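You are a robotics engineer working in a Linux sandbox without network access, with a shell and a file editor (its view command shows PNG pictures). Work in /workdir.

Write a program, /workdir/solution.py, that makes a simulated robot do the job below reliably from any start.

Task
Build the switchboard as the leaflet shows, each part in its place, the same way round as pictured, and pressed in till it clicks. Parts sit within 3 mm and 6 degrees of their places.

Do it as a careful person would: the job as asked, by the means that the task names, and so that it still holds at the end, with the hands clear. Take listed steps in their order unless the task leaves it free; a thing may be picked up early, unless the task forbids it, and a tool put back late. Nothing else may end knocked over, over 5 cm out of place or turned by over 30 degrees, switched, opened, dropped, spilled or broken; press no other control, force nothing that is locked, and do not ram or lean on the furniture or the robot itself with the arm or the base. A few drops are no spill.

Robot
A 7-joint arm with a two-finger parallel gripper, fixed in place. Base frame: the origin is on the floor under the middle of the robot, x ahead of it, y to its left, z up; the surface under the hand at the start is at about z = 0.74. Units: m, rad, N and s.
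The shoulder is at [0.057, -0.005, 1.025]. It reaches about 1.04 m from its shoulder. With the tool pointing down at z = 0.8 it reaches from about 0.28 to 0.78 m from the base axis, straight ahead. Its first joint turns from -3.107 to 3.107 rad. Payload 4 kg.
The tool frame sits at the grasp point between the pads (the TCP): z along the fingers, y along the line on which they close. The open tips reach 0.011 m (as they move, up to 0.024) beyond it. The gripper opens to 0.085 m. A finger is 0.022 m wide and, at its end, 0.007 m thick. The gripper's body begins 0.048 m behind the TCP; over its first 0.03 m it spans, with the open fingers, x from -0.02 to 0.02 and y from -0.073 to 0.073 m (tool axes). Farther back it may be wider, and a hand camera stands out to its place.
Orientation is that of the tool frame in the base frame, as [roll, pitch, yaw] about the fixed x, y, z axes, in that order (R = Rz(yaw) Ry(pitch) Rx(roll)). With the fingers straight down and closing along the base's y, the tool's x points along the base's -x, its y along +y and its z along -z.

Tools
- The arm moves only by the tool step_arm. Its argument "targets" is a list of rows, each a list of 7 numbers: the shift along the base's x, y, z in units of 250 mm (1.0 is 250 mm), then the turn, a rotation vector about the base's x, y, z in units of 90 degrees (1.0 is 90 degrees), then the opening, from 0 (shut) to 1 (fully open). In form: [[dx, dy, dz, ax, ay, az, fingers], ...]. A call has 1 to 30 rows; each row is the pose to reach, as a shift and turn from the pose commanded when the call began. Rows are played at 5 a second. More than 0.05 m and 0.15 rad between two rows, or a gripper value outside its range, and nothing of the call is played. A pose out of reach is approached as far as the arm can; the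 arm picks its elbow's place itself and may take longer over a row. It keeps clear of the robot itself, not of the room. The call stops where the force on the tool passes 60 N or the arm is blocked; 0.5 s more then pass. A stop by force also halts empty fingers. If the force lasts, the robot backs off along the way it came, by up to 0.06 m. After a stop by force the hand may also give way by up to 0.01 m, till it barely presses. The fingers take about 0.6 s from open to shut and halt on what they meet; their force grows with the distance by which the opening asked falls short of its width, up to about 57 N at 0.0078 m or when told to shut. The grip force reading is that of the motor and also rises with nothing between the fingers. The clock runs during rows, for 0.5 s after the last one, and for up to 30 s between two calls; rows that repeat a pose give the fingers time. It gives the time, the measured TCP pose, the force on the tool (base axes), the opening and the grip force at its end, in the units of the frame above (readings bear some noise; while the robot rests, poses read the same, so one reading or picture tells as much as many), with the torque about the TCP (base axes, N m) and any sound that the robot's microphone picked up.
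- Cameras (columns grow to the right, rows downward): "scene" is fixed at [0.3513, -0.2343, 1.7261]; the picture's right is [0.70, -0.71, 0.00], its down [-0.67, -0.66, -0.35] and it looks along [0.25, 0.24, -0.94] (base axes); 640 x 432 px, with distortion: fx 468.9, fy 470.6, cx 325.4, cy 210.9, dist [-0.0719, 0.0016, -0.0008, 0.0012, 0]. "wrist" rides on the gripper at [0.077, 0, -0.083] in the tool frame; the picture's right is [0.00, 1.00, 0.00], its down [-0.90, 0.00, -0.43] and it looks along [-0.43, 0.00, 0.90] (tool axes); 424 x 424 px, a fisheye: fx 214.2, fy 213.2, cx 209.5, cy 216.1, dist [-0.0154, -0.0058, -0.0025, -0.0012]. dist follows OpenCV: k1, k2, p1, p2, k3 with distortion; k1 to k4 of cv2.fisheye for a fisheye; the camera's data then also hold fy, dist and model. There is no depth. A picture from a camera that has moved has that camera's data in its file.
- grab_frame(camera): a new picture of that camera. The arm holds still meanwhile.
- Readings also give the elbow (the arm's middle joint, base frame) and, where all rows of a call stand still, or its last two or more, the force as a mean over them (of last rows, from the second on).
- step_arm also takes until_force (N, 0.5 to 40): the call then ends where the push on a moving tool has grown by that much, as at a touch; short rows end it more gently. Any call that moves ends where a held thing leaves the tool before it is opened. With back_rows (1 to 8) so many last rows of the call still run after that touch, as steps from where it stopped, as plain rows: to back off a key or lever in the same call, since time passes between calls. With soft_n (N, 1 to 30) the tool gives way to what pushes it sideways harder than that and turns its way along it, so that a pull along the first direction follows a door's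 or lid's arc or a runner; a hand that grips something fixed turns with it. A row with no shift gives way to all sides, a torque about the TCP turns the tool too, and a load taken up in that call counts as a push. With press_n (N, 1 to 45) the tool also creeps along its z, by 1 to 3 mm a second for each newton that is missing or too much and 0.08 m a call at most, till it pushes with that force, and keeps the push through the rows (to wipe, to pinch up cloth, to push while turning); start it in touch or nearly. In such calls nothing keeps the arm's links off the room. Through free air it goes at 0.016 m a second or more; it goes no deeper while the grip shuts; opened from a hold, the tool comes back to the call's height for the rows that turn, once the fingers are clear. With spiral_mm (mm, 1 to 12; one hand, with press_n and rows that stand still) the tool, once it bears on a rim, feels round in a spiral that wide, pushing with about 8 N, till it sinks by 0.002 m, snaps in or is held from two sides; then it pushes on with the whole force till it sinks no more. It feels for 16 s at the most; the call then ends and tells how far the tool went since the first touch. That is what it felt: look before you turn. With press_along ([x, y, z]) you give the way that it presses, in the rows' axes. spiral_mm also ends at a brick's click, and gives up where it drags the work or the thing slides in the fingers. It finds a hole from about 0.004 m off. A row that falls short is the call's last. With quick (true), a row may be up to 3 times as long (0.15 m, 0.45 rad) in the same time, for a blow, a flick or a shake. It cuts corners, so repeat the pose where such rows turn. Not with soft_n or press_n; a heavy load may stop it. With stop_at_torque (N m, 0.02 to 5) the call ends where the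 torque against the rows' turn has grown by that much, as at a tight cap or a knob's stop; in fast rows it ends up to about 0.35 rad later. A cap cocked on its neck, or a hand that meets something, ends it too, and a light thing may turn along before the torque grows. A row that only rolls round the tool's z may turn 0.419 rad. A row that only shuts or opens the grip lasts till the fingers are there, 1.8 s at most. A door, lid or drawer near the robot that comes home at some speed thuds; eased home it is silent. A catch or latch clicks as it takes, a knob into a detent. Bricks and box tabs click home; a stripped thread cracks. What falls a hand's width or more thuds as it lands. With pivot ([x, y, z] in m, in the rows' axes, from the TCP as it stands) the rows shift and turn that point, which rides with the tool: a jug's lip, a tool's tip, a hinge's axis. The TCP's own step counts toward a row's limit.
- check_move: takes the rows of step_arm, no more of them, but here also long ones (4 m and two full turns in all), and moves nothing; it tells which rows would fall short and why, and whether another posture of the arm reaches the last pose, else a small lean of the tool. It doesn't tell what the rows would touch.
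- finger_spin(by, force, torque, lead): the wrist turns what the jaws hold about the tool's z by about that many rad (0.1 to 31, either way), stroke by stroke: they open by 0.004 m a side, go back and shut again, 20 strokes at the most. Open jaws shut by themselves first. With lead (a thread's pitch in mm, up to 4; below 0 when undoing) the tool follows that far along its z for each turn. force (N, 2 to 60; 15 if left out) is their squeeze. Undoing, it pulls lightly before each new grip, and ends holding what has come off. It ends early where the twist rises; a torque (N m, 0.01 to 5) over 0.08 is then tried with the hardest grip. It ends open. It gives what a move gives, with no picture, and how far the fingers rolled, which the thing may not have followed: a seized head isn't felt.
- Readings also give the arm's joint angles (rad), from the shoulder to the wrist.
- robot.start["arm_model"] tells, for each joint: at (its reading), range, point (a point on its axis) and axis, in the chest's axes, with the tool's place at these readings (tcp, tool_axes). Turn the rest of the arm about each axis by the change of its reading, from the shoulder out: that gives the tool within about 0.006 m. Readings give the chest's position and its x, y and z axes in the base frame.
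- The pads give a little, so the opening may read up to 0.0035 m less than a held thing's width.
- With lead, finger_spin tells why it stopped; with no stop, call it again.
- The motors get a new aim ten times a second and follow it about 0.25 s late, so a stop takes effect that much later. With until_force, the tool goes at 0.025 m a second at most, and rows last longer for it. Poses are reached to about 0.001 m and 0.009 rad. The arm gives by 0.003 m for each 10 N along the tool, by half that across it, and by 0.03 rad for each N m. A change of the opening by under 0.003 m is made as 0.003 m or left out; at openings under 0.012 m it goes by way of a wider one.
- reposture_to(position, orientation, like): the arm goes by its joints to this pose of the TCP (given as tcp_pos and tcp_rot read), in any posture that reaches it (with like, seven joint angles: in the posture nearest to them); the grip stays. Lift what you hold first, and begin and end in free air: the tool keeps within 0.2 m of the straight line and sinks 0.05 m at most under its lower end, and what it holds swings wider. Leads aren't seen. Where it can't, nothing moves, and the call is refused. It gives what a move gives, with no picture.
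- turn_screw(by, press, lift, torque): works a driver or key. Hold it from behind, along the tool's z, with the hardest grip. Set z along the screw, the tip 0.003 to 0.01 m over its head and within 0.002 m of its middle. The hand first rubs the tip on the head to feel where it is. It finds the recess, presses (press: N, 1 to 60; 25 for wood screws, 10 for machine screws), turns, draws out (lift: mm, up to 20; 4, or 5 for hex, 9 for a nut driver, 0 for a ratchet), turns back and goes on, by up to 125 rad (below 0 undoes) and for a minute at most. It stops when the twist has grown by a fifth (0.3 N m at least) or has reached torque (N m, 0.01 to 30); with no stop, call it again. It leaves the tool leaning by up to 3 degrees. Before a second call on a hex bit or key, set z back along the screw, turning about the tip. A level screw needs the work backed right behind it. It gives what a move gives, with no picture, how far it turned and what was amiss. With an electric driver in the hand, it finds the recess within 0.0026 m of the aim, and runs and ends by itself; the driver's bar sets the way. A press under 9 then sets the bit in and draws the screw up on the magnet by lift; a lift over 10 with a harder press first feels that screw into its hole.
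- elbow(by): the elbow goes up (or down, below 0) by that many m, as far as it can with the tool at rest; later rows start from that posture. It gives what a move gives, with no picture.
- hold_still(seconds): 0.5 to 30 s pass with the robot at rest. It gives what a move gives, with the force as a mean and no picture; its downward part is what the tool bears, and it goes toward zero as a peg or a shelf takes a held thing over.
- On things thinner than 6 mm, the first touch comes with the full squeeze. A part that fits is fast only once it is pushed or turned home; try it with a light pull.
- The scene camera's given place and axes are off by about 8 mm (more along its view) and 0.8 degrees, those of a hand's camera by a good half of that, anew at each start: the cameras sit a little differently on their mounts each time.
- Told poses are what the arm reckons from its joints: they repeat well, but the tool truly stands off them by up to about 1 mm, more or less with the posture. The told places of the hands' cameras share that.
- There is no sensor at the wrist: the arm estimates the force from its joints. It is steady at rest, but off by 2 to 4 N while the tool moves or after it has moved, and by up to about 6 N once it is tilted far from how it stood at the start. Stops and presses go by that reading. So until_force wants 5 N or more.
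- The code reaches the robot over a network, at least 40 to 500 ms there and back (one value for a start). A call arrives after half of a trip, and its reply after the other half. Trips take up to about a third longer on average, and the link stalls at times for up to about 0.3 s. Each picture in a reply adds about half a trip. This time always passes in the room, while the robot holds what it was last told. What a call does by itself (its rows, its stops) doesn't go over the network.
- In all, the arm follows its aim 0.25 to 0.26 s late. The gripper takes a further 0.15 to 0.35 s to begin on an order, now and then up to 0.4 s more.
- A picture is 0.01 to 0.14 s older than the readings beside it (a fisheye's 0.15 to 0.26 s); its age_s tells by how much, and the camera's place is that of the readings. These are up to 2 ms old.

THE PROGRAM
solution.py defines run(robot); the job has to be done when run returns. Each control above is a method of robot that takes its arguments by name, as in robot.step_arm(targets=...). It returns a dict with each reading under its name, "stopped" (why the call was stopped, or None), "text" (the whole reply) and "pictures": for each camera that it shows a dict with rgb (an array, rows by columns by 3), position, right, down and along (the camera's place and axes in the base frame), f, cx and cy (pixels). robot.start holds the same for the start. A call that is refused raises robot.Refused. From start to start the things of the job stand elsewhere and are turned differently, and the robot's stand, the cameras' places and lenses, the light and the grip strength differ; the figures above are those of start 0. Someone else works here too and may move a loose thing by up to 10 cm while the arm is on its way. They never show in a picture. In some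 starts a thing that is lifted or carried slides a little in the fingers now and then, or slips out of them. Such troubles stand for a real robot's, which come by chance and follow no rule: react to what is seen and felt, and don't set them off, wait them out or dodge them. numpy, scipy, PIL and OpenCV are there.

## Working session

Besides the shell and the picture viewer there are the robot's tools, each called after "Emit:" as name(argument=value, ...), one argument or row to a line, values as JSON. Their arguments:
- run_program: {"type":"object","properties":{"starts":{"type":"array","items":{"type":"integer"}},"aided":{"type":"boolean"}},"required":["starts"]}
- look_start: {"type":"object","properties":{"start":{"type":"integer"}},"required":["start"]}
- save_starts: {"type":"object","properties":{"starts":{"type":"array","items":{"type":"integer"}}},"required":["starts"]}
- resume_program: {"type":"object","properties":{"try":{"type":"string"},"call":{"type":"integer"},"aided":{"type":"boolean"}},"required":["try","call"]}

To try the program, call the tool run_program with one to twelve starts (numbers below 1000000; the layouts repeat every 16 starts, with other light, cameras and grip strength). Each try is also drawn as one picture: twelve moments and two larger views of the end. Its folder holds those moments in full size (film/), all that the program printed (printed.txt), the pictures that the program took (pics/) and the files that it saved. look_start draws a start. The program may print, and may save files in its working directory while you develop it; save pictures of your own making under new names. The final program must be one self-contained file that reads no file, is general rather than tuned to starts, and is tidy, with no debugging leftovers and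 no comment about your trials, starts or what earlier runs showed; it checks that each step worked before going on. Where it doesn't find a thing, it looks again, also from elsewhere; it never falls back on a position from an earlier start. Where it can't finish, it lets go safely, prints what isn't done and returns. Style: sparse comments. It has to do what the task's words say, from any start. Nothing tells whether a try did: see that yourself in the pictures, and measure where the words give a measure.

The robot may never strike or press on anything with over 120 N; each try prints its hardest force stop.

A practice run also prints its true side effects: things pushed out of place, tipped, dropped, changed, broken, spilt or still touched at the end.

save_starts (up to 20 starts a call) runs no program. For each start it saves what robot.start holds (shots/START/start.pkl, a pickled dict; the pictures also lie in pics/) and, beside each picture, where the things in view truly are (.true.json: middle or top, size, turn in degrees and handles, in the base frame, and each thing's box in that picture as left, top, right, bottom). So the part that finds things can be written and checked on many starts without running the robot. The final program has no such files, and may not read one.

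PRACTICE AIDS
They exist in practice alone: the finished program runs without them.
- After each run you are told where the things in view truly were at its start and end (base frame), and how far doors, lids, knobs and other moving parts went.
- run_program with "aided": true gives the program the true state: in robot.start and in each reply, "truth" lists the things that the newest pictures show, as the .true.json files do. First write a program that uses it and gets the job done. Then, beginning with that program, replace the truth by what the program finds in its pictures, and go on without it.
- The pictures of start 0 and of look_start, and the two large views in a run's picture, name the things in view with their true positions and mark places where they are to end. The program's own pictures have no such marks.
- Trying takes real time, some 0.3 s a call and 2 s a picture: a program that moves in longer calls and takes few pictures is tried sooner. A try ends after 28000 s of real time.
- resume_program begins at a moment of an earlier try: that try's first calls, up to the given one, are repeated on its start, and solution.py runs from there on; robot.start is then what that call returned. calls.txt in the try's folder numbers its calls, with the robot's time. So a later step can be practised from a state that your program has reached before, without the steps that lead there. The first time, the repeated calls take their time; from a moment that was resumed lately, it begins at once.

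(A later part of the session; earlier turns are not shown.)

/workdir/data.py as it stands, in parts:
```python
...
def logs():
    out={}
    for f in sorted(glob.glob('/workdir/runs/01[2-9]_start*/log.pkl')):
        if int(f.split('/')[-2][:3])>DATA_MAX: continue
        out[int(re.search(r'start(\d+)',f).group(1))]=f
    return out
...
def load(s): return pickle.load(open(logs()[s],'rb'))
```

View /workdir/v/a.png

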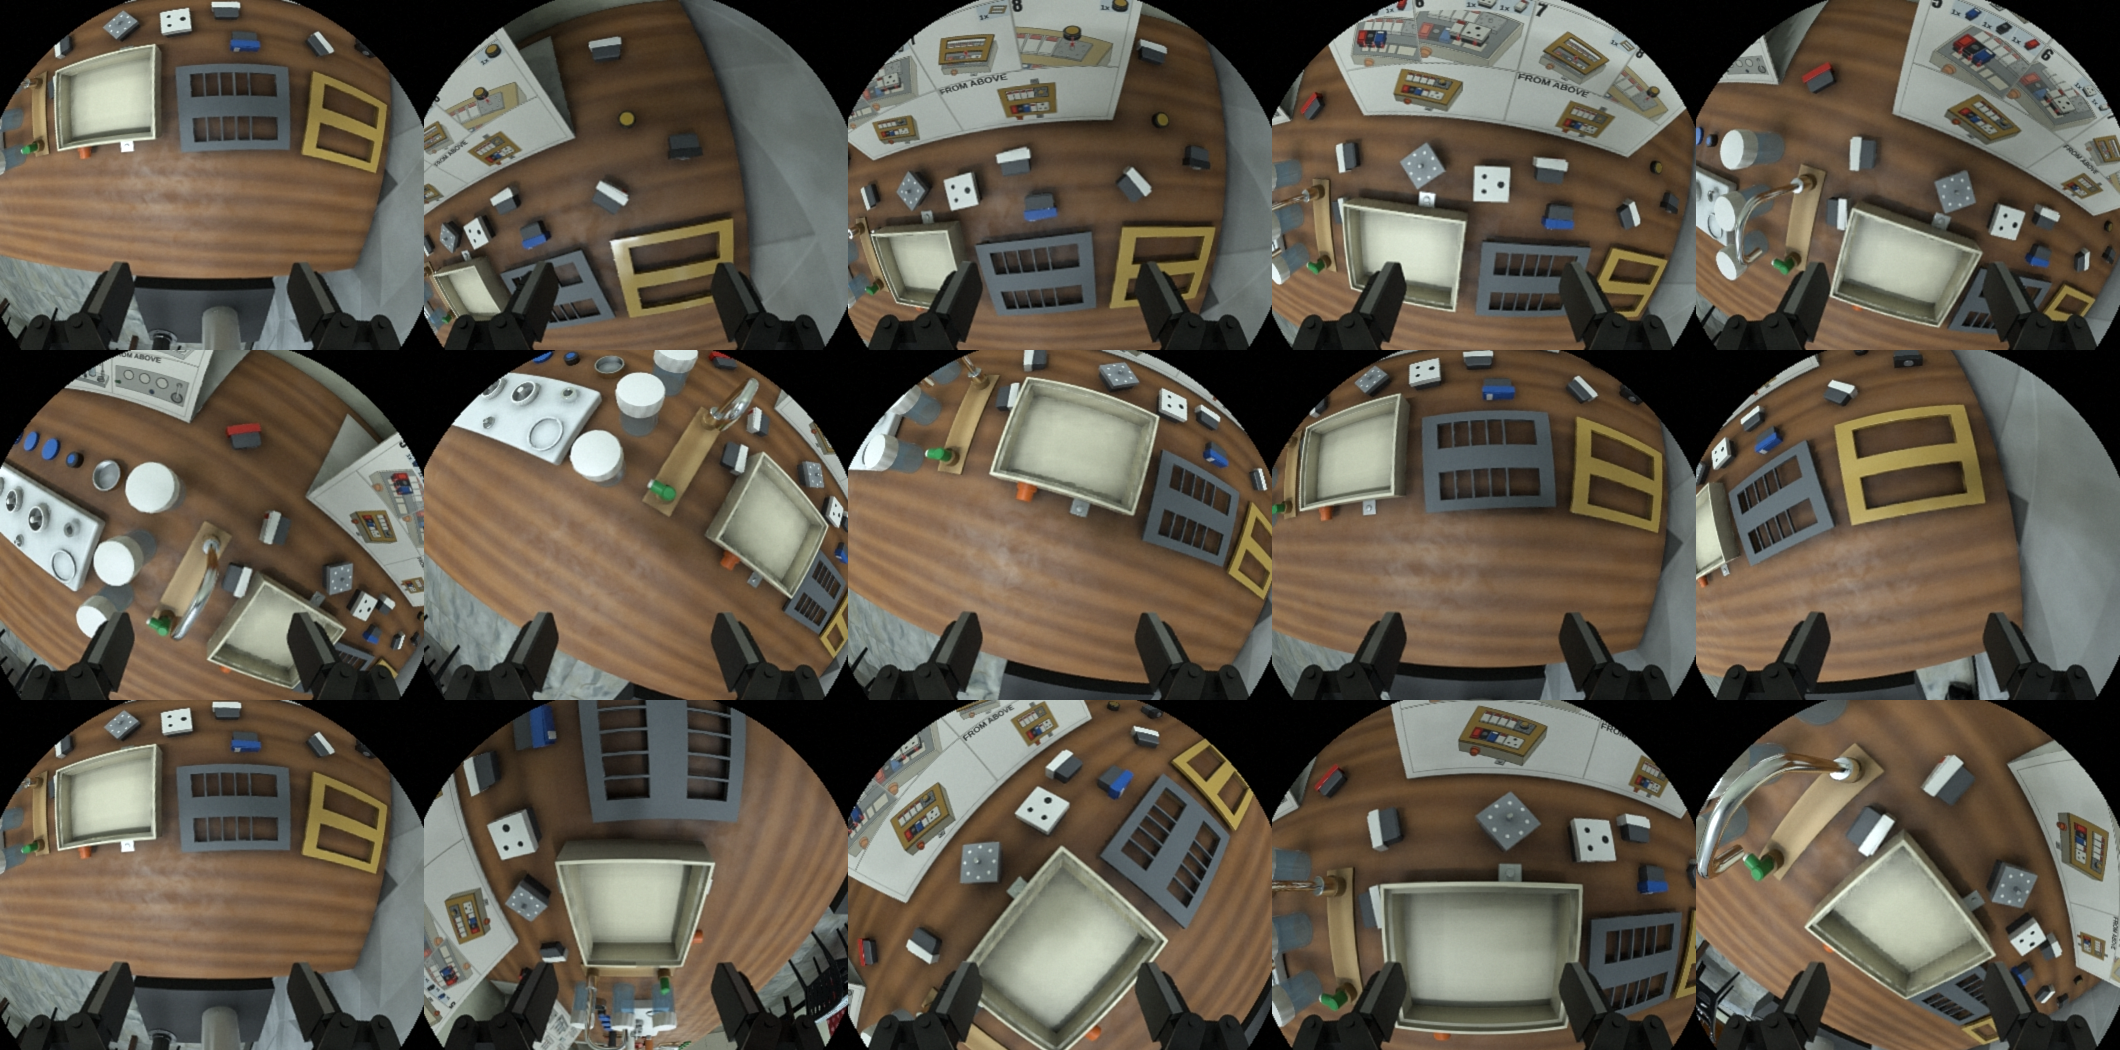

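```bash
cd /workdir && ls && cat src/a_geometry.py && cat src/b_arm.py
```

```text
cam.py
collect_tail.py
data.py
drift.py
kin.py
lib.py
m1.pkl
m2.pkl
m2.py
m3.py
meas.py
pics
runs
shots
solution.py
src
start0
t1.py
util_head.py
v
"""Builds the switchboard from what the hand camera sees.

Lengths are in mm and poses are 4x4 matrices in the base frame. A part's own frame has its
z up and its y pointing away from the robot when it sits as the leaflet shows it.
"""
from itertools import product

import cv2
import numpy as np
from scipy import ndimage
from scipy.optimize import least_squares
from scipy.spatial.transform import Rotation

X, Y, Z = np.eye(3)
DOWN = np.diag([-1.0, 1.0, -1.0])
TABLE = 740.0


class Trouble(Exception):
    """A step went wrong and has to be tried anew."""


class Dropped(Trouble):
    """The held part left the fingers."""


def turn(axis, degrees=1.0):
    return Rotation.from_rotvec(np.radians(np.multiply(axis, degrees))).as_matrix()


def turn_of(matrix):
    return np.degrees(Rotation.from_matrix(matrix).as_rotvec())


def pose(place=(0, 0, 0), axes=None):
    result = np.eye(4)
    result[:3, 3] = place
    if axes is not None:
        result[:3, :3] = axes
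    return result


def inverse(frame):
    return np.linalg.inv(frame)


def shifted(frame, shift):
    return pose(shift) @ frame


def apply(frame, points):
    return np.asarray(points) @ np.swapaxes(frame[..., :3, :3], -1, -2) + frame[..., None, :3, 3]


def spot(frame, point):
    return frame[:3, :3] @ point + frame[:3, 3]


def gap(first, second):
    """Distance and angle between two poses."""
    return (np.linalg.norm(first[:3, 3] - second[:3, 3]),
            np.linalg.norm(turn_of(first[:3, :3] @ second[:3, :3].T)))


def wrap(degrees):
    return (degrees + 180) % 360 - 180


def heading(vector):
    return np.degrees(np.arctan2(vector[1], vector[0]))


def tool_axes(yaw, tilt=0.0):
    """The camera looks towards yaw; a tilt below zero puts it on top of the hand."""
    return turn(Z, yaw) @ turn(Y, -tilt) @ DOWN


def yaw_and_lean(frame):
    axis = np.cross(-Z, frame[:3, 2])
    lean = axis * np.degrees(np.arctan2(np.linalg.norm(axis), -frame[2, 2])) / max(np.linalg.norm(axis), 1e-9)
    yaw = heading(-turn(-lean) @ frame[:3, 0])
    return yaw, turn(Z, -yaw) @ lean


def line(start, end, step=40.0, spin=None):
    """Poses from start to end; spin is the change of yaw if it is not the shortest."""
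    (yaw, lean), (last_yaw, last_lean) = yaw_and_lean(start), yaw_and_lean(end)
    spin = wrap(last_yaw - yaw) if spin is None else spin
    shift = end[:3, 3] - start[:3, 3]
    swing = np.hypot(spin, np.linalg.norm(last_lean - lean))
    count = int(np.ceil(max(np.linalg.norm(shift) / step, swing / 7.0, 1e-3)))
    return [pose(start[:3, 3] + shift * s, turn(Z, yaw + spin * s) @ turn(lean + (last_lean - lean) * s) @ DOWN)
            for s in np.arange(1, count + 1) / count]


def grid(*axes):
    return np.stack(np.meshgrid(*axes, indexing='ij'), -1)


def corners(low, high):
    return np.array(list(product(*zip(low, high))), float)


def disc(radius):
    return cv2.getStructuringElement(cv2.MORPH_ELLIPSE, (2 * radius + 1,) * 2)


# ---------------------------------------------------------------- the arm

FULL_OPENING = 85.0
WRIST_LENGTH = 309.5


def tip(opening):
    """How far the fingertips reach beyond the TCP."""
    return np.sqrt(57.15 ** 2 - (opening / 2 - 5.3) ** 2) - 32.6


def finger_boxes(opening):
    """Pads, their backs, knuckles and links as (low, high) in the tool frame."""
    side, end = opening / 2, tip(opening)
    boxes = [((-11, side, end - 38), (11, side + 7.5, end)),
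             ((-11, side, end - 38), (11, side + 13, end - 18)),
             ((-20, side - 2, end - 56), (20, side + 31, end - 37)),
             ((-14, 0, -92), (14, min(side + 44, 73), end - 46))]
    return [np.sort(np.array(box) * [1, s, 1], axis=0) for box in boxes for s in (1, -1)]


def box_skin(low, high, step):
    points = grid(*[np.linspace(a, b, int(np.ceil((b - a) / step)) + 1) for a, b in zip(low, high)]).reshape(-1, 3)
    return points[((points == low) | (points == high)).any(1)]


def hand_points(opening):
    """Points on the pads, and points on the rest of the hand up to the wrist."""
    boxes = finger_boxes(opening)
    pads = np.vstack([box_skin(*box, 5.5) for box in boxes[:4]])
    boxes = boxes[4:] + [((-58, -18, -112), (-34, 18, -79)), ((40, -46, -160), (72, 46, -128)),
                         ((60, -14, -114), (100, 14, -78))]
    angle, z = grid(np.radians(np.arange(0, 360, 22.5)), np.arange(-79, -330, -20)).reshape(-1, 2).T
    radius = np.where(z > -125, 38, 46)
    tube = np.c_[radius * np.cos(angle), radius * np.sin(angle), z]
    return pads, np.vstack([box_skin(*box, 15) for box in boxes] + [tube])


class Kinematics:
    def __init__(self, start):
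        model = start['arm_model']
        chest = pose(np.array(start['chest position']) * 1e3, np.array(start['chest axes']).T)
        self.at = np.array(model['at'])
        self.limit = np.array(model['range'])
        self.points = apply(chest, np.array(model['point']) * 1e3)
        axes = np.array(model['axis']) @ chest[:3, :3].T
        self.axes = axes / np.linalg.norm(axes, axis=1, keepdims=True)
        self.cross = np.cross(np.eye(3)[None], self.axes[:, None])
        self.tcp = chest @ pose(np.array(model['tcp']) * 1e3, np.array(model['tool_axes']).T)

    def forward(self, joints):
        """Tool poses, joint places and joint axes for rows of joint angles."""
        angle = (joints - self.at)[..., None, None]
        steps = np.tile(np.eye(4), (len(joints), 7, 1, 1))
        steps[..., :3, :3] += np.sin(angle) * self.cross + (1 - np.cos(angle)) * (self.cross @ self.cross)
        steps[..., :3, 3] = self.points - np.einsum('njab,jb->nja', steps[..., :3, :3], self.points)
        for j in range(1, 7):
            steps[:, j] = steps[:, j - 1] @ steps[:, j]
        points = np.einsum('njab,jb->nja', steps[..., :3, :3], self.points) + steps[..., :3, 3]
        return steps[:, 6] @ self.tcp, points, np.einsum('njab,jb->nja', steps[..., :3, :3], self.axes)

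    def allowed(self, joints):
        inside = (joints > self.limit[:, 0] + 0.08) & (joints < self.limit[:, 1] - 0.08)
        return inside.all(-1) & (joints[..., 3] > 0.3) & (np.abs(joints[..., 5]) > 0.15)

    def solve(self, poses, swivel):
        """Elbow-up joint angles with the third joint given, and which of them are usable."""
        wrist = poses[:, :3, 3] - WRIST_LENGTH * poses[:, :3, 2]
        joints = np.tile([0, 0.6, swivel, 1.3, 0, 0, 0.0], (len(poses), 1))
        joints[:, 0] = np.arctan2(wrist[:, 1], wrist[:, 0] - self.points[0, 0]) + 0.5 * swivel
        free = [0, 1, 3]
        for _ in range(14):
            _, points, axes = self.forward(joints)
            slope = np.cross(axes[:, free], points[:, 5:6] - points[:, free])
            step = np.linalg.solve(slope @ slope.swapaxes(1, 2) + 30 * np.eye(3), slope @ (wrist - points[:, 5])[..., None])
            joints[:, free] += np.clip(step[..., 0], -0.4, 0.4)
            joints[:, 3] = np.clip(joints[:, 3], 0.2, 2.6)
        tool, points, axes = self.forward(joints)
        basis = np.stack([np.cross(axes[:, 5], axes[:, 4]), axes[:, 5], axes[:, 4]], 1)
        rest = basis @ poses[:, :3, :3] @ tool[:, :3, :3].swapaxes(1, 2) @ basis.swapaxes(1, 2)
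        joints[:, 4] = np.arctan2(rest[:, 1, 2], rest[:, 0, 2])
        joints[:, 5] = np.arccos(np.clip(rest[:, 2, 2], -1, 1))
        joints[:, 6] = np.arctan2(rest[:, 2, 1], -rest[:, 2, 0])
        return joints, self.allowed(joints) & (np.linalg.norm(wrist - points[:, 5], axis=1) < 2)

    def follow(self, joints, poses):
        """The postures that the arm will take along these poses, or None if it can't."""
        postures = []
        for goal in poses:
            for _ in range(3):
                tool, points, axes = (a[0] for a in self.forward(joints[None]))
                error = np.r_[(goal[:3, 3] - tool[:3, 3]) * 1e-3, np.radians(turn_of(goal[:3, :3] @ tool[:3, :3].T))]
                slope = np.c_[np.cross(axes, tool[:3, 3] - points) * 1e-3, axes]
                joints = joints + slope @ np.linalg.solve(slope.T @ slope + 1e-5 * np.eye(6), error)
            if np.abs(error).max() > 0.003 or not self.allowed(joints):
                return None
            postures.append(joints)
        return np.array(postures)


class Arm:
    def __init__(self, robot):
        self.robot = robot
        self.kinematics = Kinematics(robot.start)
        self.opening = FULL_OPENING
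        self.holding = False
        self.clicks = 0
        self.read(robot.start)
        self.aim = self.tcp

    def read(self, reply):
        self.tcp = pose(np.array(reply['tcp_pos']) * 1e3, Rotation.from_euler('xyz', reply['tcp_rot']).as_matrix())
        self.joints = np.array(reply['joint angles'])
        self.force = np.array(reply['wrist_force'])
        self.width = reply['grip_width'] * 1e3
        self.stopped = reply.get('stopped') or ''
        heard = [row for row in reply.get('text', '').splitlines() if row.startswith('heard')]
        self.clicks += any('snap' in row or 'click' in row for row in heard)
        if self.stopped:
            self.aim = self.tcp
        if self.holding and ('left the tool' in self.stopped or self.width < 8):
            self.holding = False
            raise Dropped('the part left the fingers')

    def send(self, poses, **options):
        rows = [[*(p[:3, 3] - self.aim[:3, 3]) / 250, *turn_of(p[:3, :3] @ self.aim[:3, :3].T) / 90,
                 min(self.opening / 85.5, 1.0)] for p in poses]
        reply = self.robot.step_arm(targets=np.round(rows, 6).tolist(), **options)
        self.aim = poses[-1]
        self.read(reply)

    def play(self, poses):
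        """Moves through free air."""
        poses = list(poses) + [poses[-1]]
        for part in np.array_split(np.array(poses), -(-len(poses) // 24)):
            self.send(part)
            if self.stopped and 'left the tool' not in self.stopped:
                raise Trouble(self.stopped)
        distance, angle = gap(self.aim, self.tcp)
        share = 1.0 if distance > 1.6 or angle > 1.0 else 0.3
        self.aim = pose(self.aim[:3, 3] + share * (self.tcp[:3, 3] - self.aim[:3, 3]),
                        turn(share * turn_of(self.tcp[:3, :3] @ self.aim[:3, :3].T)) @ self.aim[:3, :3])

    def move(self, goal, step=40.0):
        for _ in range(3):
            self.play(line(self.aim, goal, step))
            distance, angle = gap(goal, self.tcp)
            if distance < 1.6 and angle < 1.0:
                return
        raise Trouble('the arm does not get to its pose')

    def feel(self, goal, force=7.0):
        """Moves slowly and tells whether it touched something on the way."""
        self.send(line(self.aim, goal), until_force=force)
        return bool(self.stopped)

    def fingers(self, opening):
        self.opening, self.holding = opening, False
        self.send([self.aim] * 2)

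    def push(self, force, rows=7, **options):
        self.send([self.aim] * rows, press_n=force, press_along=[0, 0, -1], **options)
        self.aim = pose((*self.aim[:2, 3], self.tcp[2, 3] - 0.3 * force), self.aim[:3, :3])

    def reposture(self, goal, joints):
        self.aim = goal
        self.read(self.robot.reposture_to(position=(goal[:3, 3] * 1e-3).tolist(), like=joints.tolist(),
                                          orientation=Rotation.from_matrix(goal[:3, :3]).as_euler('xyz').tolist()))
        if self.stopped or gap(goal, self.tcp)[0] > 5:
            self.aim = self.tcp
            raise Trouble('the arm did not change its posture')
```

```bash
cd /workdir && cat data.py cam.py meas.py collect_tail.py; ls runs | head -50
```

```text
import pickle,glob,re
def logs():
    out={}
    for f in sorted(glob.glob('/workdir/runs/01[2-9]_start*/log.pkl')):
        if int(f.split('/')[-2][:3])>DATA_MAX: continue
        out[int(re.search(r'start(\d+)',f).group(1))]=f
    return out
DATA_MAX=13
def load(s): return pickle.load(open(logs()[s],'rb'))
import numpy as np, cv2, pickle, json
def rays(c, uv):
    uv=np.asarray(uv,float).reshape(-1,1,2)
    K=np.array([[c['f'],0,c['cx']],[0,c.get('fy',c['f']),c['cy']],[0,0,1]])
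    D=np.array(c['dist'],float)
    if c['model']=='fisheye':
        x=(uv[:,0,0]-c['cx'])/c['f']; y=(uv[:,0,1]-c['cy'])/c['fy']
        td=np.hypot(x,y); t=td.copy()
        for _ in range(10):
            t2=t*t; t=td/(1+t2*(D[0]+t2*(D[1]+t2*(D[2]+t2*D[3]))))
        s=np.sin(t)/np.maximum(td,1e-9)
        d=np.stack([x*s,y*s,np.cos(t)],1)
    else:
        n=cv2.undistortPoints(uv,K,D)[:,0]
        d=np.c_[n,np.ones(len(n))]
    return d@np.array([c['right'],c['down'],c['along']])
def onz(c,uv,z):
    d=rays(c,uv); p=np.array(c['position'])
    return p+d*((z-p[2])/d[:,2:3])
def proj(c,P):
    P=np.asarray(P,float); sh=P.shape[:-1]
    q=(P.reshape(-1,3)-np.array(c['position']))@np.array([c['right'],c['down'],c['along']]).T
    D=c['dist']
    if c['model']=='fisheye':
        r=np.hypot(q[:,0],q[:,1]); t=np.arctan2(r,q[:,2]); t2=t*t
        s=t*(1+t2*(D[0]+t2*(D[1]+t2*(D[2]+t2*D[3]))))/np.maximum(r,1e-12)
        x,y=q[:,0]*s,q[:,1]*s
    else:
        a,b=q[:,0]/q[:,2],q[:,1]/q[:,2]; r2=a*a+b*b; k=1+r2*(D[0]+r2*(D[1]+r2*D[4]))
        x=a*k+2*D[2]*a*b+D[3]*(r2+2*a*a); y=b*k+D[2]*(r2+2*b*b)+2*D[3]*a*b
    return np.stack([c['f']*x+c['cx'],c['fy']*y+c['cy']],1).reshape(sh+(2,))
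def ortho(c,z,x0,x1,y0,y1,res):
    xs=np.arange(x1,x0,-res); ys=np.arange(y1,y0,-res)
    X,Y=np.meshgrid(xs,ys,indexing='ij')
    uv=proj(c,np.stack([X,Y,np.full_like(X,z)],-1)).astype(np.float32)
    return cv2.remap(c['rgb'],uv[...,0],uv[...,1],cv2.INTER_CUBIC)
def start(s): return pickle.load(open(f'/workdir/shots/{s}/start.pkl','rb'))
from cam import *
from scipy.spatial.transform import Rotation as Rot
from scipy.optimize import least_squares
from scipy.ndimage import map_coordinates, gaussian_filter1d
np.set_printoptions(precision=4,suppress=True,linewidth=170)
def corr(c,d):
    R=np.array([c['right'],c['down'],c['along']]).T
    R2=R@Rot.from_rotvec(d[3:6]).as_matrix()
    o=dict(c); o['position']=np.array(c['position'])+R@d[:3]; o['right'],o['down'],o['along']=R2.T
    return o
def rect(x0,x1,y0,y1,z):
    P=[(x0,y0,z),(x1,y0,z),(x1,y1,z),(x0,y1,z)]
    return [(P[i],P[(i+1)%4]) for i in range(4)]
def crect(a,b,z): return rect(-a/2,a/2,-b/2,b/2,z)
def posts(a,b,z0,z1): return [((sx*a/2,sy*b/2,z0),(sx*a/2,sy*b/2,z1)) for sx in(-1,1) for sy in (-1,1)]
def cbox(a,b,z0,z1): return (-a/2,-b/2,z0,a/2,b/2,z1)
def hidden(P,eye,boxes,eps=0.15):
    B=np.array(boxes,float); d=eye-P
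    d=np.where(abs(d)<1e-9,1e-9,d)
    t0=(B[None,:,:3]+eps-P[:,None])/d[:,None]; t1=(B[None,:,3:]-eps-P[:,None])/d[:,None]
    lo=np.minimum(t0,t1).max(2); hi=np.maximum(t0,t1).min(2)
    return ((hi>np.maximum(lo,0))&(lo<1)).any(1)
def pose(v): return Rot.from_rotvec(v[3:6]).as_matrix(), v[:3]
def prep(l):
    if 'im' not in l: l['im']=cv2.GaussianBlur(l['pic']['rgb'].astype(np.float32),(0,0),0.5)
    return l['im']
GM=None
def gmask(L):
    S=np.array([l['pic']['rgb'].astype(np.float32).max(2) for l in L if l['cam']=='wrist' and l['state']['grip_width']>0.08])
    m=(np.percentile(S,85,axis=0)<95).astype(np.uint8)
    return cv2.dilate(m,np.ones((9,9)))>0
def match(l,c,E,boxes,R,t,rad,mask,step=1.5):
    E=np.array(E,float); ei=[];fr=[]
    for i,(a,b) in enumerate(E):
        n=max(1,int(np.linalg.norm(b-a)/step)); f=(np.arange(n)+0.5)/n
        f=f[(f*np.linalg.norm(b-a)>1.2)&((1-f)*np.linalg.norm(b-a)>1.2)]
        ei+=[i]*len(f); fr+=list(f)
    ei=np.array(ei);fr=np.array(fr)
    P=E[ei,0]+(E[ei,1]-E[ei,0])*fr[:,None]; T=E[ei,1]-E[ei,0]; T/=np.linalg.norm(T,axis=1)[:,None]
    eye=R.T@(c['position']-t)*1e3
    ok=~hidden(P,eye,boxes)
    u=proj(c,P@R.T*1e-3+t); u2=proj(c,(P+T*0.5)@R.T*1e-3+t)
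    ok&=(u>8).all(1)&(u<415).all(1)
    ui=np.clip(u.round().astype(int),0,423); ok&=~mask[ui[:,1],ui[:,0]]
    ei,fr,u,u2=ei[ok],fr[ok],u[ok],u2[ok]
    if not len(u): return ei,fr,u,u,fr
    tg=u2-u; tg/=np.linalg.norm(tg,axis=1)[:,None]; n=tg[:,::-1]*[1,-1]
    s=np.arange(-rad-1,rad+1.01,0.25); im=prep(l)
    pr=0
    for k in(-1,0,1):
        q=(u[:,None]+n[:,None]*s[None,:,None]+k*tg[:,None]).astype(np.float32)
        pr=pr+cv2.remap(im,q[...,0],q[...,1],cv2.INTER_CUBIC)/3
    g=np.linalg.norm(gaussian_filter1d(pr,2,axis=1,order=1),axis=2)*4
    pk=np.zeros_like(g); pk[:,1:-1]=g[:,1:-1]*((g[:,1:-1]>g[:,:-2])&(g[:,1:-1]>=g[:,2:]))
    sc=pk*np.exp(-0.5*(s/(0.7*rad))**2)*(abs(s)<=rad); j=np.clip(sc.argmax(1),1,len(s)-2); r=np.arange(len(j))
    a,b,cc=g[r,j-1],g[r,j],g[r,j+1]
    off=s[j]+0.25*np.clip(0.5*(a-cc)/(a-2*b+cc-1e-9),-1,1)
    ok=(sc[r,j]>0)&(b>5)
    return ei[ok],fr[ok],(u+n*off[:,None])[ok],n[ok],np.minimum(b[ok]/20,1)
def draw(l,c,E,boxes,R,t,f=4,half=None):
    im=cv2.resize(np.clip((l['pic']['rgb'][...,::-1]/255.)**0.75*290,0,255).astype(np.uint8),None,fx=f,fy=f,interpolation=cv2.INTER_CUBIC)
    E=np.array(E,float); P=np.concatenate([np.linspace(a,b,max(2,int(np.linalg.norm(b-a)/1.0))) for a,b in E])
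    P=P[~hidden(P,R.T@(c['position']-t)*1e3,boxes)]
    u=(proj(c,P@R.T*1e-3+t)+0.5)*f-0.5
    for x,y in u.round().astype(int): cv2.circle(im,(x,y),1,(0,255,0),-1)
    if half:
        m=u.mean(0).astype(int); im=cv2.copyMakeBorder(im,half,half,half,half,0)[m[1]:m[1]+2*half,m[0]:m[0]+2*half]
    return im[::-1,::-1]
def solve(objs,d,dims,free,mask,rads,fit_d=True,verbose=True):
    # objs: list of dict(model=fn(dims)->(E,boxes), views, v=pose6)
    for rad in rads:
        Ms=[]
        for o in objs:
            E,B=o['model'](dims); R,t=pose(o['v'])
            Ms.append([match(l,corr(l['pic'],d),E,B,R,t,rad,mask) for l in o['views']])
        def unpack(x):
            dd=x[:6]*1e-3 if fit_d else d; dm=dict(dims); dm.update(zip(free,x[6:6+len(free)]))
            return dd,dm,x[6+len(free):].reshape(-1,6)*1e-3
        def res(x,w=True):
            dd,dm,vs=unpack(x); out=[]
            for o,M,v in zip(objs,Ms,vs):
                E=np.array(o['model'](dm)[0],float); R,t=pose(v)
                for l,(ei,fr,u,n,wt) in zip(o['views'],M):
                    P=E[ei,0]+(E[ei,1]-E[ei,0])*fr[:,None]
                    out.append(((proj(corr(l['pic'],dd),P@R.T*1e-3+t)-u)*n).sum(1)*(wt if w else 1))
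            return np.concatenate(out+[(x-x0)*0.02]) if w else out
        x0=np.r_[d*1e3,[dims[k] for k in free],np.concatenate([o['v'] for o in objs])*1e3]
        x=least_squares(res,x0,loss='cauchy',f_scale=max(0.4,rad/4),max_nfev=12).x
        d,dims,vs=unpack(x)
        for o,v in zip(objs,vs): o['v']=v
        r=res(x,False)
        if verbose: print(rad,'n',sum(map(len,r)),'med',np.median(abs(np.concatenate(r))).round(3),d*1e3)
    if verbose: print([np.median(abs(a)).round(2) for a in r if len(a)])
    return d,dims
def frame_model(D):
    a,b,h=D['fa'],D['fb'],8
    E=crect(a,b,0)+crect(a,b,-h); B=[]
    xs=[(D['x0']+D['p']*i-D['w']/2,D['x0']+D['p']*i+D['w']/2) for i in range(4)]+[(D['xw']-D['ww']/2,D['xw']+D['ww']/2)]
    for s,l in((1,D['l']),(-1,D['l2'])):
        y0,y1=s*D['ry']-l/2,s*D['ry']+l/2
        for x0,x1 in xs: E+=rect(x0,x1,y0,y1,0)+rect(x0,x1,y0,y1,-h)
    e=[-a/2]+[v for x in xs for v in x]+[a/2]
    B+=[(e[2*i],-b/2,-h,e[2*i+1],b/2,0) for i in range(6)]
    e=[-b/2,-D['ry']-D['l2']/2,-D['ry']+D['l2']/2,D['ry']-D['l']/2,D['ry']+D['l']/2,b/2]
    B+=[(-a/2,e[2*i],-h,a/2,e[2*i+1],0) for i in range(3)]
    return E,B


import pickle
def run(robot):
    arm=Arm(robot); K=arm.kinematics; log=[]
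    def shot(tag):
        r=robot.grab_frame(camera='wrist'); log.append(dict(tag=tag,pic=r['pictures']['wrist'],tcp=arm.tcp,opening=arm.width,joints=arm.joints,truth=r.get('truth')))
        return r
    log.append(dict(tag='start',pic=robot.start['pictures']['wrist'],tcp=arm.tcp,opening=arm.width,joints=arm.joints,truth=robot.start.get('truth')))
    hub=pose((450,30,1020),tool_axes(180))
    arm.reposture(hub,K.solve(hub[None],0.0)[0][0]); r=shot('hub')
    T={t['name']:t for t in r['truth']}
    by=T['inlet elbow']['centre'][1]*1e3-182 if 'inlet elbow' in T else T['fitting stand']['centre'][1]*1e3-173
    print('box y',by); wall=by-550
    def cam(p,yaw,tilt):
        R=tool_axes(yaw,tilt); return pose(np.array(p,float)-R@[77,0,-83],R)
    def go(g,tag):
        P=line(arm.aim,g); Q=K.follow(arm.joints,P)
        if Q is None: print('skip',tag,g[:3,3].round()); return
        arm.move(g); shot(tag)
    for y in np.linspace(wall+150,400,5): go(cam((min(730,np.sqrt(800**2-y*y)),y,TABLE+310),180+heading((700,y)),-10),'far')
    for y in np.linspace(400,wall+150,4): go(cam((480,y,TABLE+310),180+heading((700,y)),-10),'near')
    go(hub,'hub')
    B=np.array([575,by,TABLE+45])
    for yaw,tilt,d in [(90,20,230),(130,-25,220),(180,-20,200),(230,10,230),(280,-20,220),(310,20,240)]:
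        R=tool_axes(yaw,tilt); look=R@np.array([-0.43,0,0.903]); look=R@turn(Y,-12)@np.array([-0.43,0,0.903])
        g=cam(B-look*d,yaw,tilt)
        pts=apply(g,np.vstack(hand_points(85))); low=pts[np.abs(pts[:,1]-by)>120,2].min() if (np.abs(pts[:,1]-by)>120).any() else 2000
        g=shifted(g,(0,0,max(0,925-low,830-pts[:,2].min())))
        arm.move(shifted(arm.aim,(0,0,max(0,950-arm.aim[2,3])))) 
        up=shifted(g,(0,0,max(0,950-g[2,3])))
        if K.follow(arm.joints,line(arm.aim,up)) is None: print('skip',yaw); continue
        arm.move(up); go(g,'calib')
    pickle.dump(log,open('log.pkl','wb'))
002_start0
003_start0
004_start0
005_start0
006_start0
007_start0
008_start0
009_start0
012_start16
012_start27
012_start34
012_start37
013_start14
013_start17
013_start19
013_start23
013_start25
013_start29
013_start36
013_start38
013_start40
013_start42
013_start44
013_start47
```

```bash
cd /workdir && ls runs/013_start14; tail -20 runs/013_start14/printed.txt; python -c "
import data
print(data.logs().keys())
L=data.load(42)
for t in L[1]['truth']: print(t)
print([l['tag'] for l in L])
"; ls shots/0 shots/0/pics
```

```text
calls.txt
film
film.png
pics
printed.txt
solution.py
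Traceback (most recent call last):
  File "solution.py", line 291, in run
    by=T['inlet elbow']['centre'][1]*1e3-182 if 'inlet elbow' in T else T['fitting stand']['centre'][1]*1e3-173
                                                                        ~^^^^^^^^^^^^^^^^^
KeyError: 'fitting stand'
dict_keys([16, 27, 34, 37, 17, 19, 23, 25, 29, 36, 38, 40, 42, 44, 47])
{'name': 'module frame', 'centre': [0.549, -0.009, 0.754], 'size': [0.175, 0.141, 0.008], 'yaw': -87.0, 'tilt': 0, 'foot_top_z': [0.75, 0.758]}
{'name': 'light switch module', 'centre': [0.715, 0.306, 0.751], 'size': [0.022, 0.044, 0.035], 'yaw': -76.0, 'tilt': 85, 'foot_top_z': [0.738, 0.763]}
{'name': 'light switch module', 'centre': [0.626, 0.315, 0.751], 'size': [0.022, 0.044, 0.035], 'yaw': 103.0, 'tilt': 85, 'foot_top_z': [0.738, 0.763]}
{'name': 'light switch module', 'centre': [0.73, 0.006, 0.751], 'size': [0.022, 0.044, 0.035], 'yaw': -177.0, 'tilt': 85, 'foot_top_z': [0.738, 0.763]}
{'name': 'light switch module', 'centre': [0.9, -0.208, 0.751], 'size': [0.022, 0.044, 0.035], 'yaw': 170.0, 'tilt': 85, 'foot_top_z': [0.738, 0.763]}
{'name': 'fan dimmer module', 'centre': [0.711, 0.175, 0.761], 'size': [0.044, 0.044, 0.042], 'yaw': 130.0, 'tilt': 0, 'foot_top_z': [0.74, 0.782]}
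{'name': 'pilot lamp module', 'centre': [0.805, 0.409, 0.751], 'size': [0.022, 0.044, 0.034], 'yaw': -138.0, 'tilt': 85, 'foot_top_z': [0.738, 0.763]}
{'name': 'fuse module', 'centre': [0.728, -0.271, 0.751], 'size': [0.022, 0.044, 0.034], 'yaw': -7.0, 'tilt': 85, 'foot_top_z': [0.738, 0.763]}
{'name': 'bell push module', 'centre': [0.665, -0.023, 0.751], 'size': [0.022, 0.044, 0.035], 'yaw': 2.0, 'tilt': 85, 'foot_top_z': [0.738, 0.763]}
{'name': 'light switch module', 'centre': [0.688, -0.155, 0.751], 'size': [0.022, 0.044, 0.035], 'yaw': 131.0, 'tilt': 85, 'foot_top_z': [0.738, 0.763]}
{'name': 'socket module', 'centre': [0.699, 0.083, 0.756], 'size': [0.044, 0.044, 0.032], 'yaw': -174.0, 'tilt': 0, 'foot_top_z': [0.74, 0.772]}
{'name': 'dimmer knob', 'centre': [0.784, -0.207, 0.747], 'size': [0.024, 0.024, 0.015], 'yaw': 139.0, 'tilt': 0, 'foot_top_z': [0.74, 0.755]}
{'name': 'cover plate', 'centre': [0.545, -0.223, 0.754], 'size': [0.184, 0.15, 0.008], 'yaw': -95.0, 'tilt': 0, 'foot_top_z': [0.75, 0.758]}
{'name': 'plate rest', 'centre': [0.549, -0.009, 0.745], 'size': [0.162, 0.14, 0.01], 'yaw': -87.0, 'tilt': 0, 'foot_top_z': [0.74, 0.75]}
{'name': 'plate rest', 'centre': [0.545, -0.223, 0.745], 'size': [0.162, 0.14, 0.01], 'yaw': -95.0, 'tilt': 0, 'foot_top_z': [0.74, 0.75]}
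{'name': 'inlet elbow', 'centre': [0.517, 0.382, 0.77], 'size': [0.034, 0.017, 0.04], 'yaw': -90.0, 'tilt': 0, 'foot_top_z': [0.75, 0.79]}
['start', 'hub', 'far', 'far', 'far', 'far', 'far', 'near', 'near', 'near', 'near', 'hub', 'calib', 'calib', 'calib', 'calib', 'calib', 'calib']
shots/0:
pics
start.pkl

shots/0/pics:
000_scene.json
000_scene.png
000_scene.true.json
000_wrist.json
000_wrist.png
000_wrist.true.json
```

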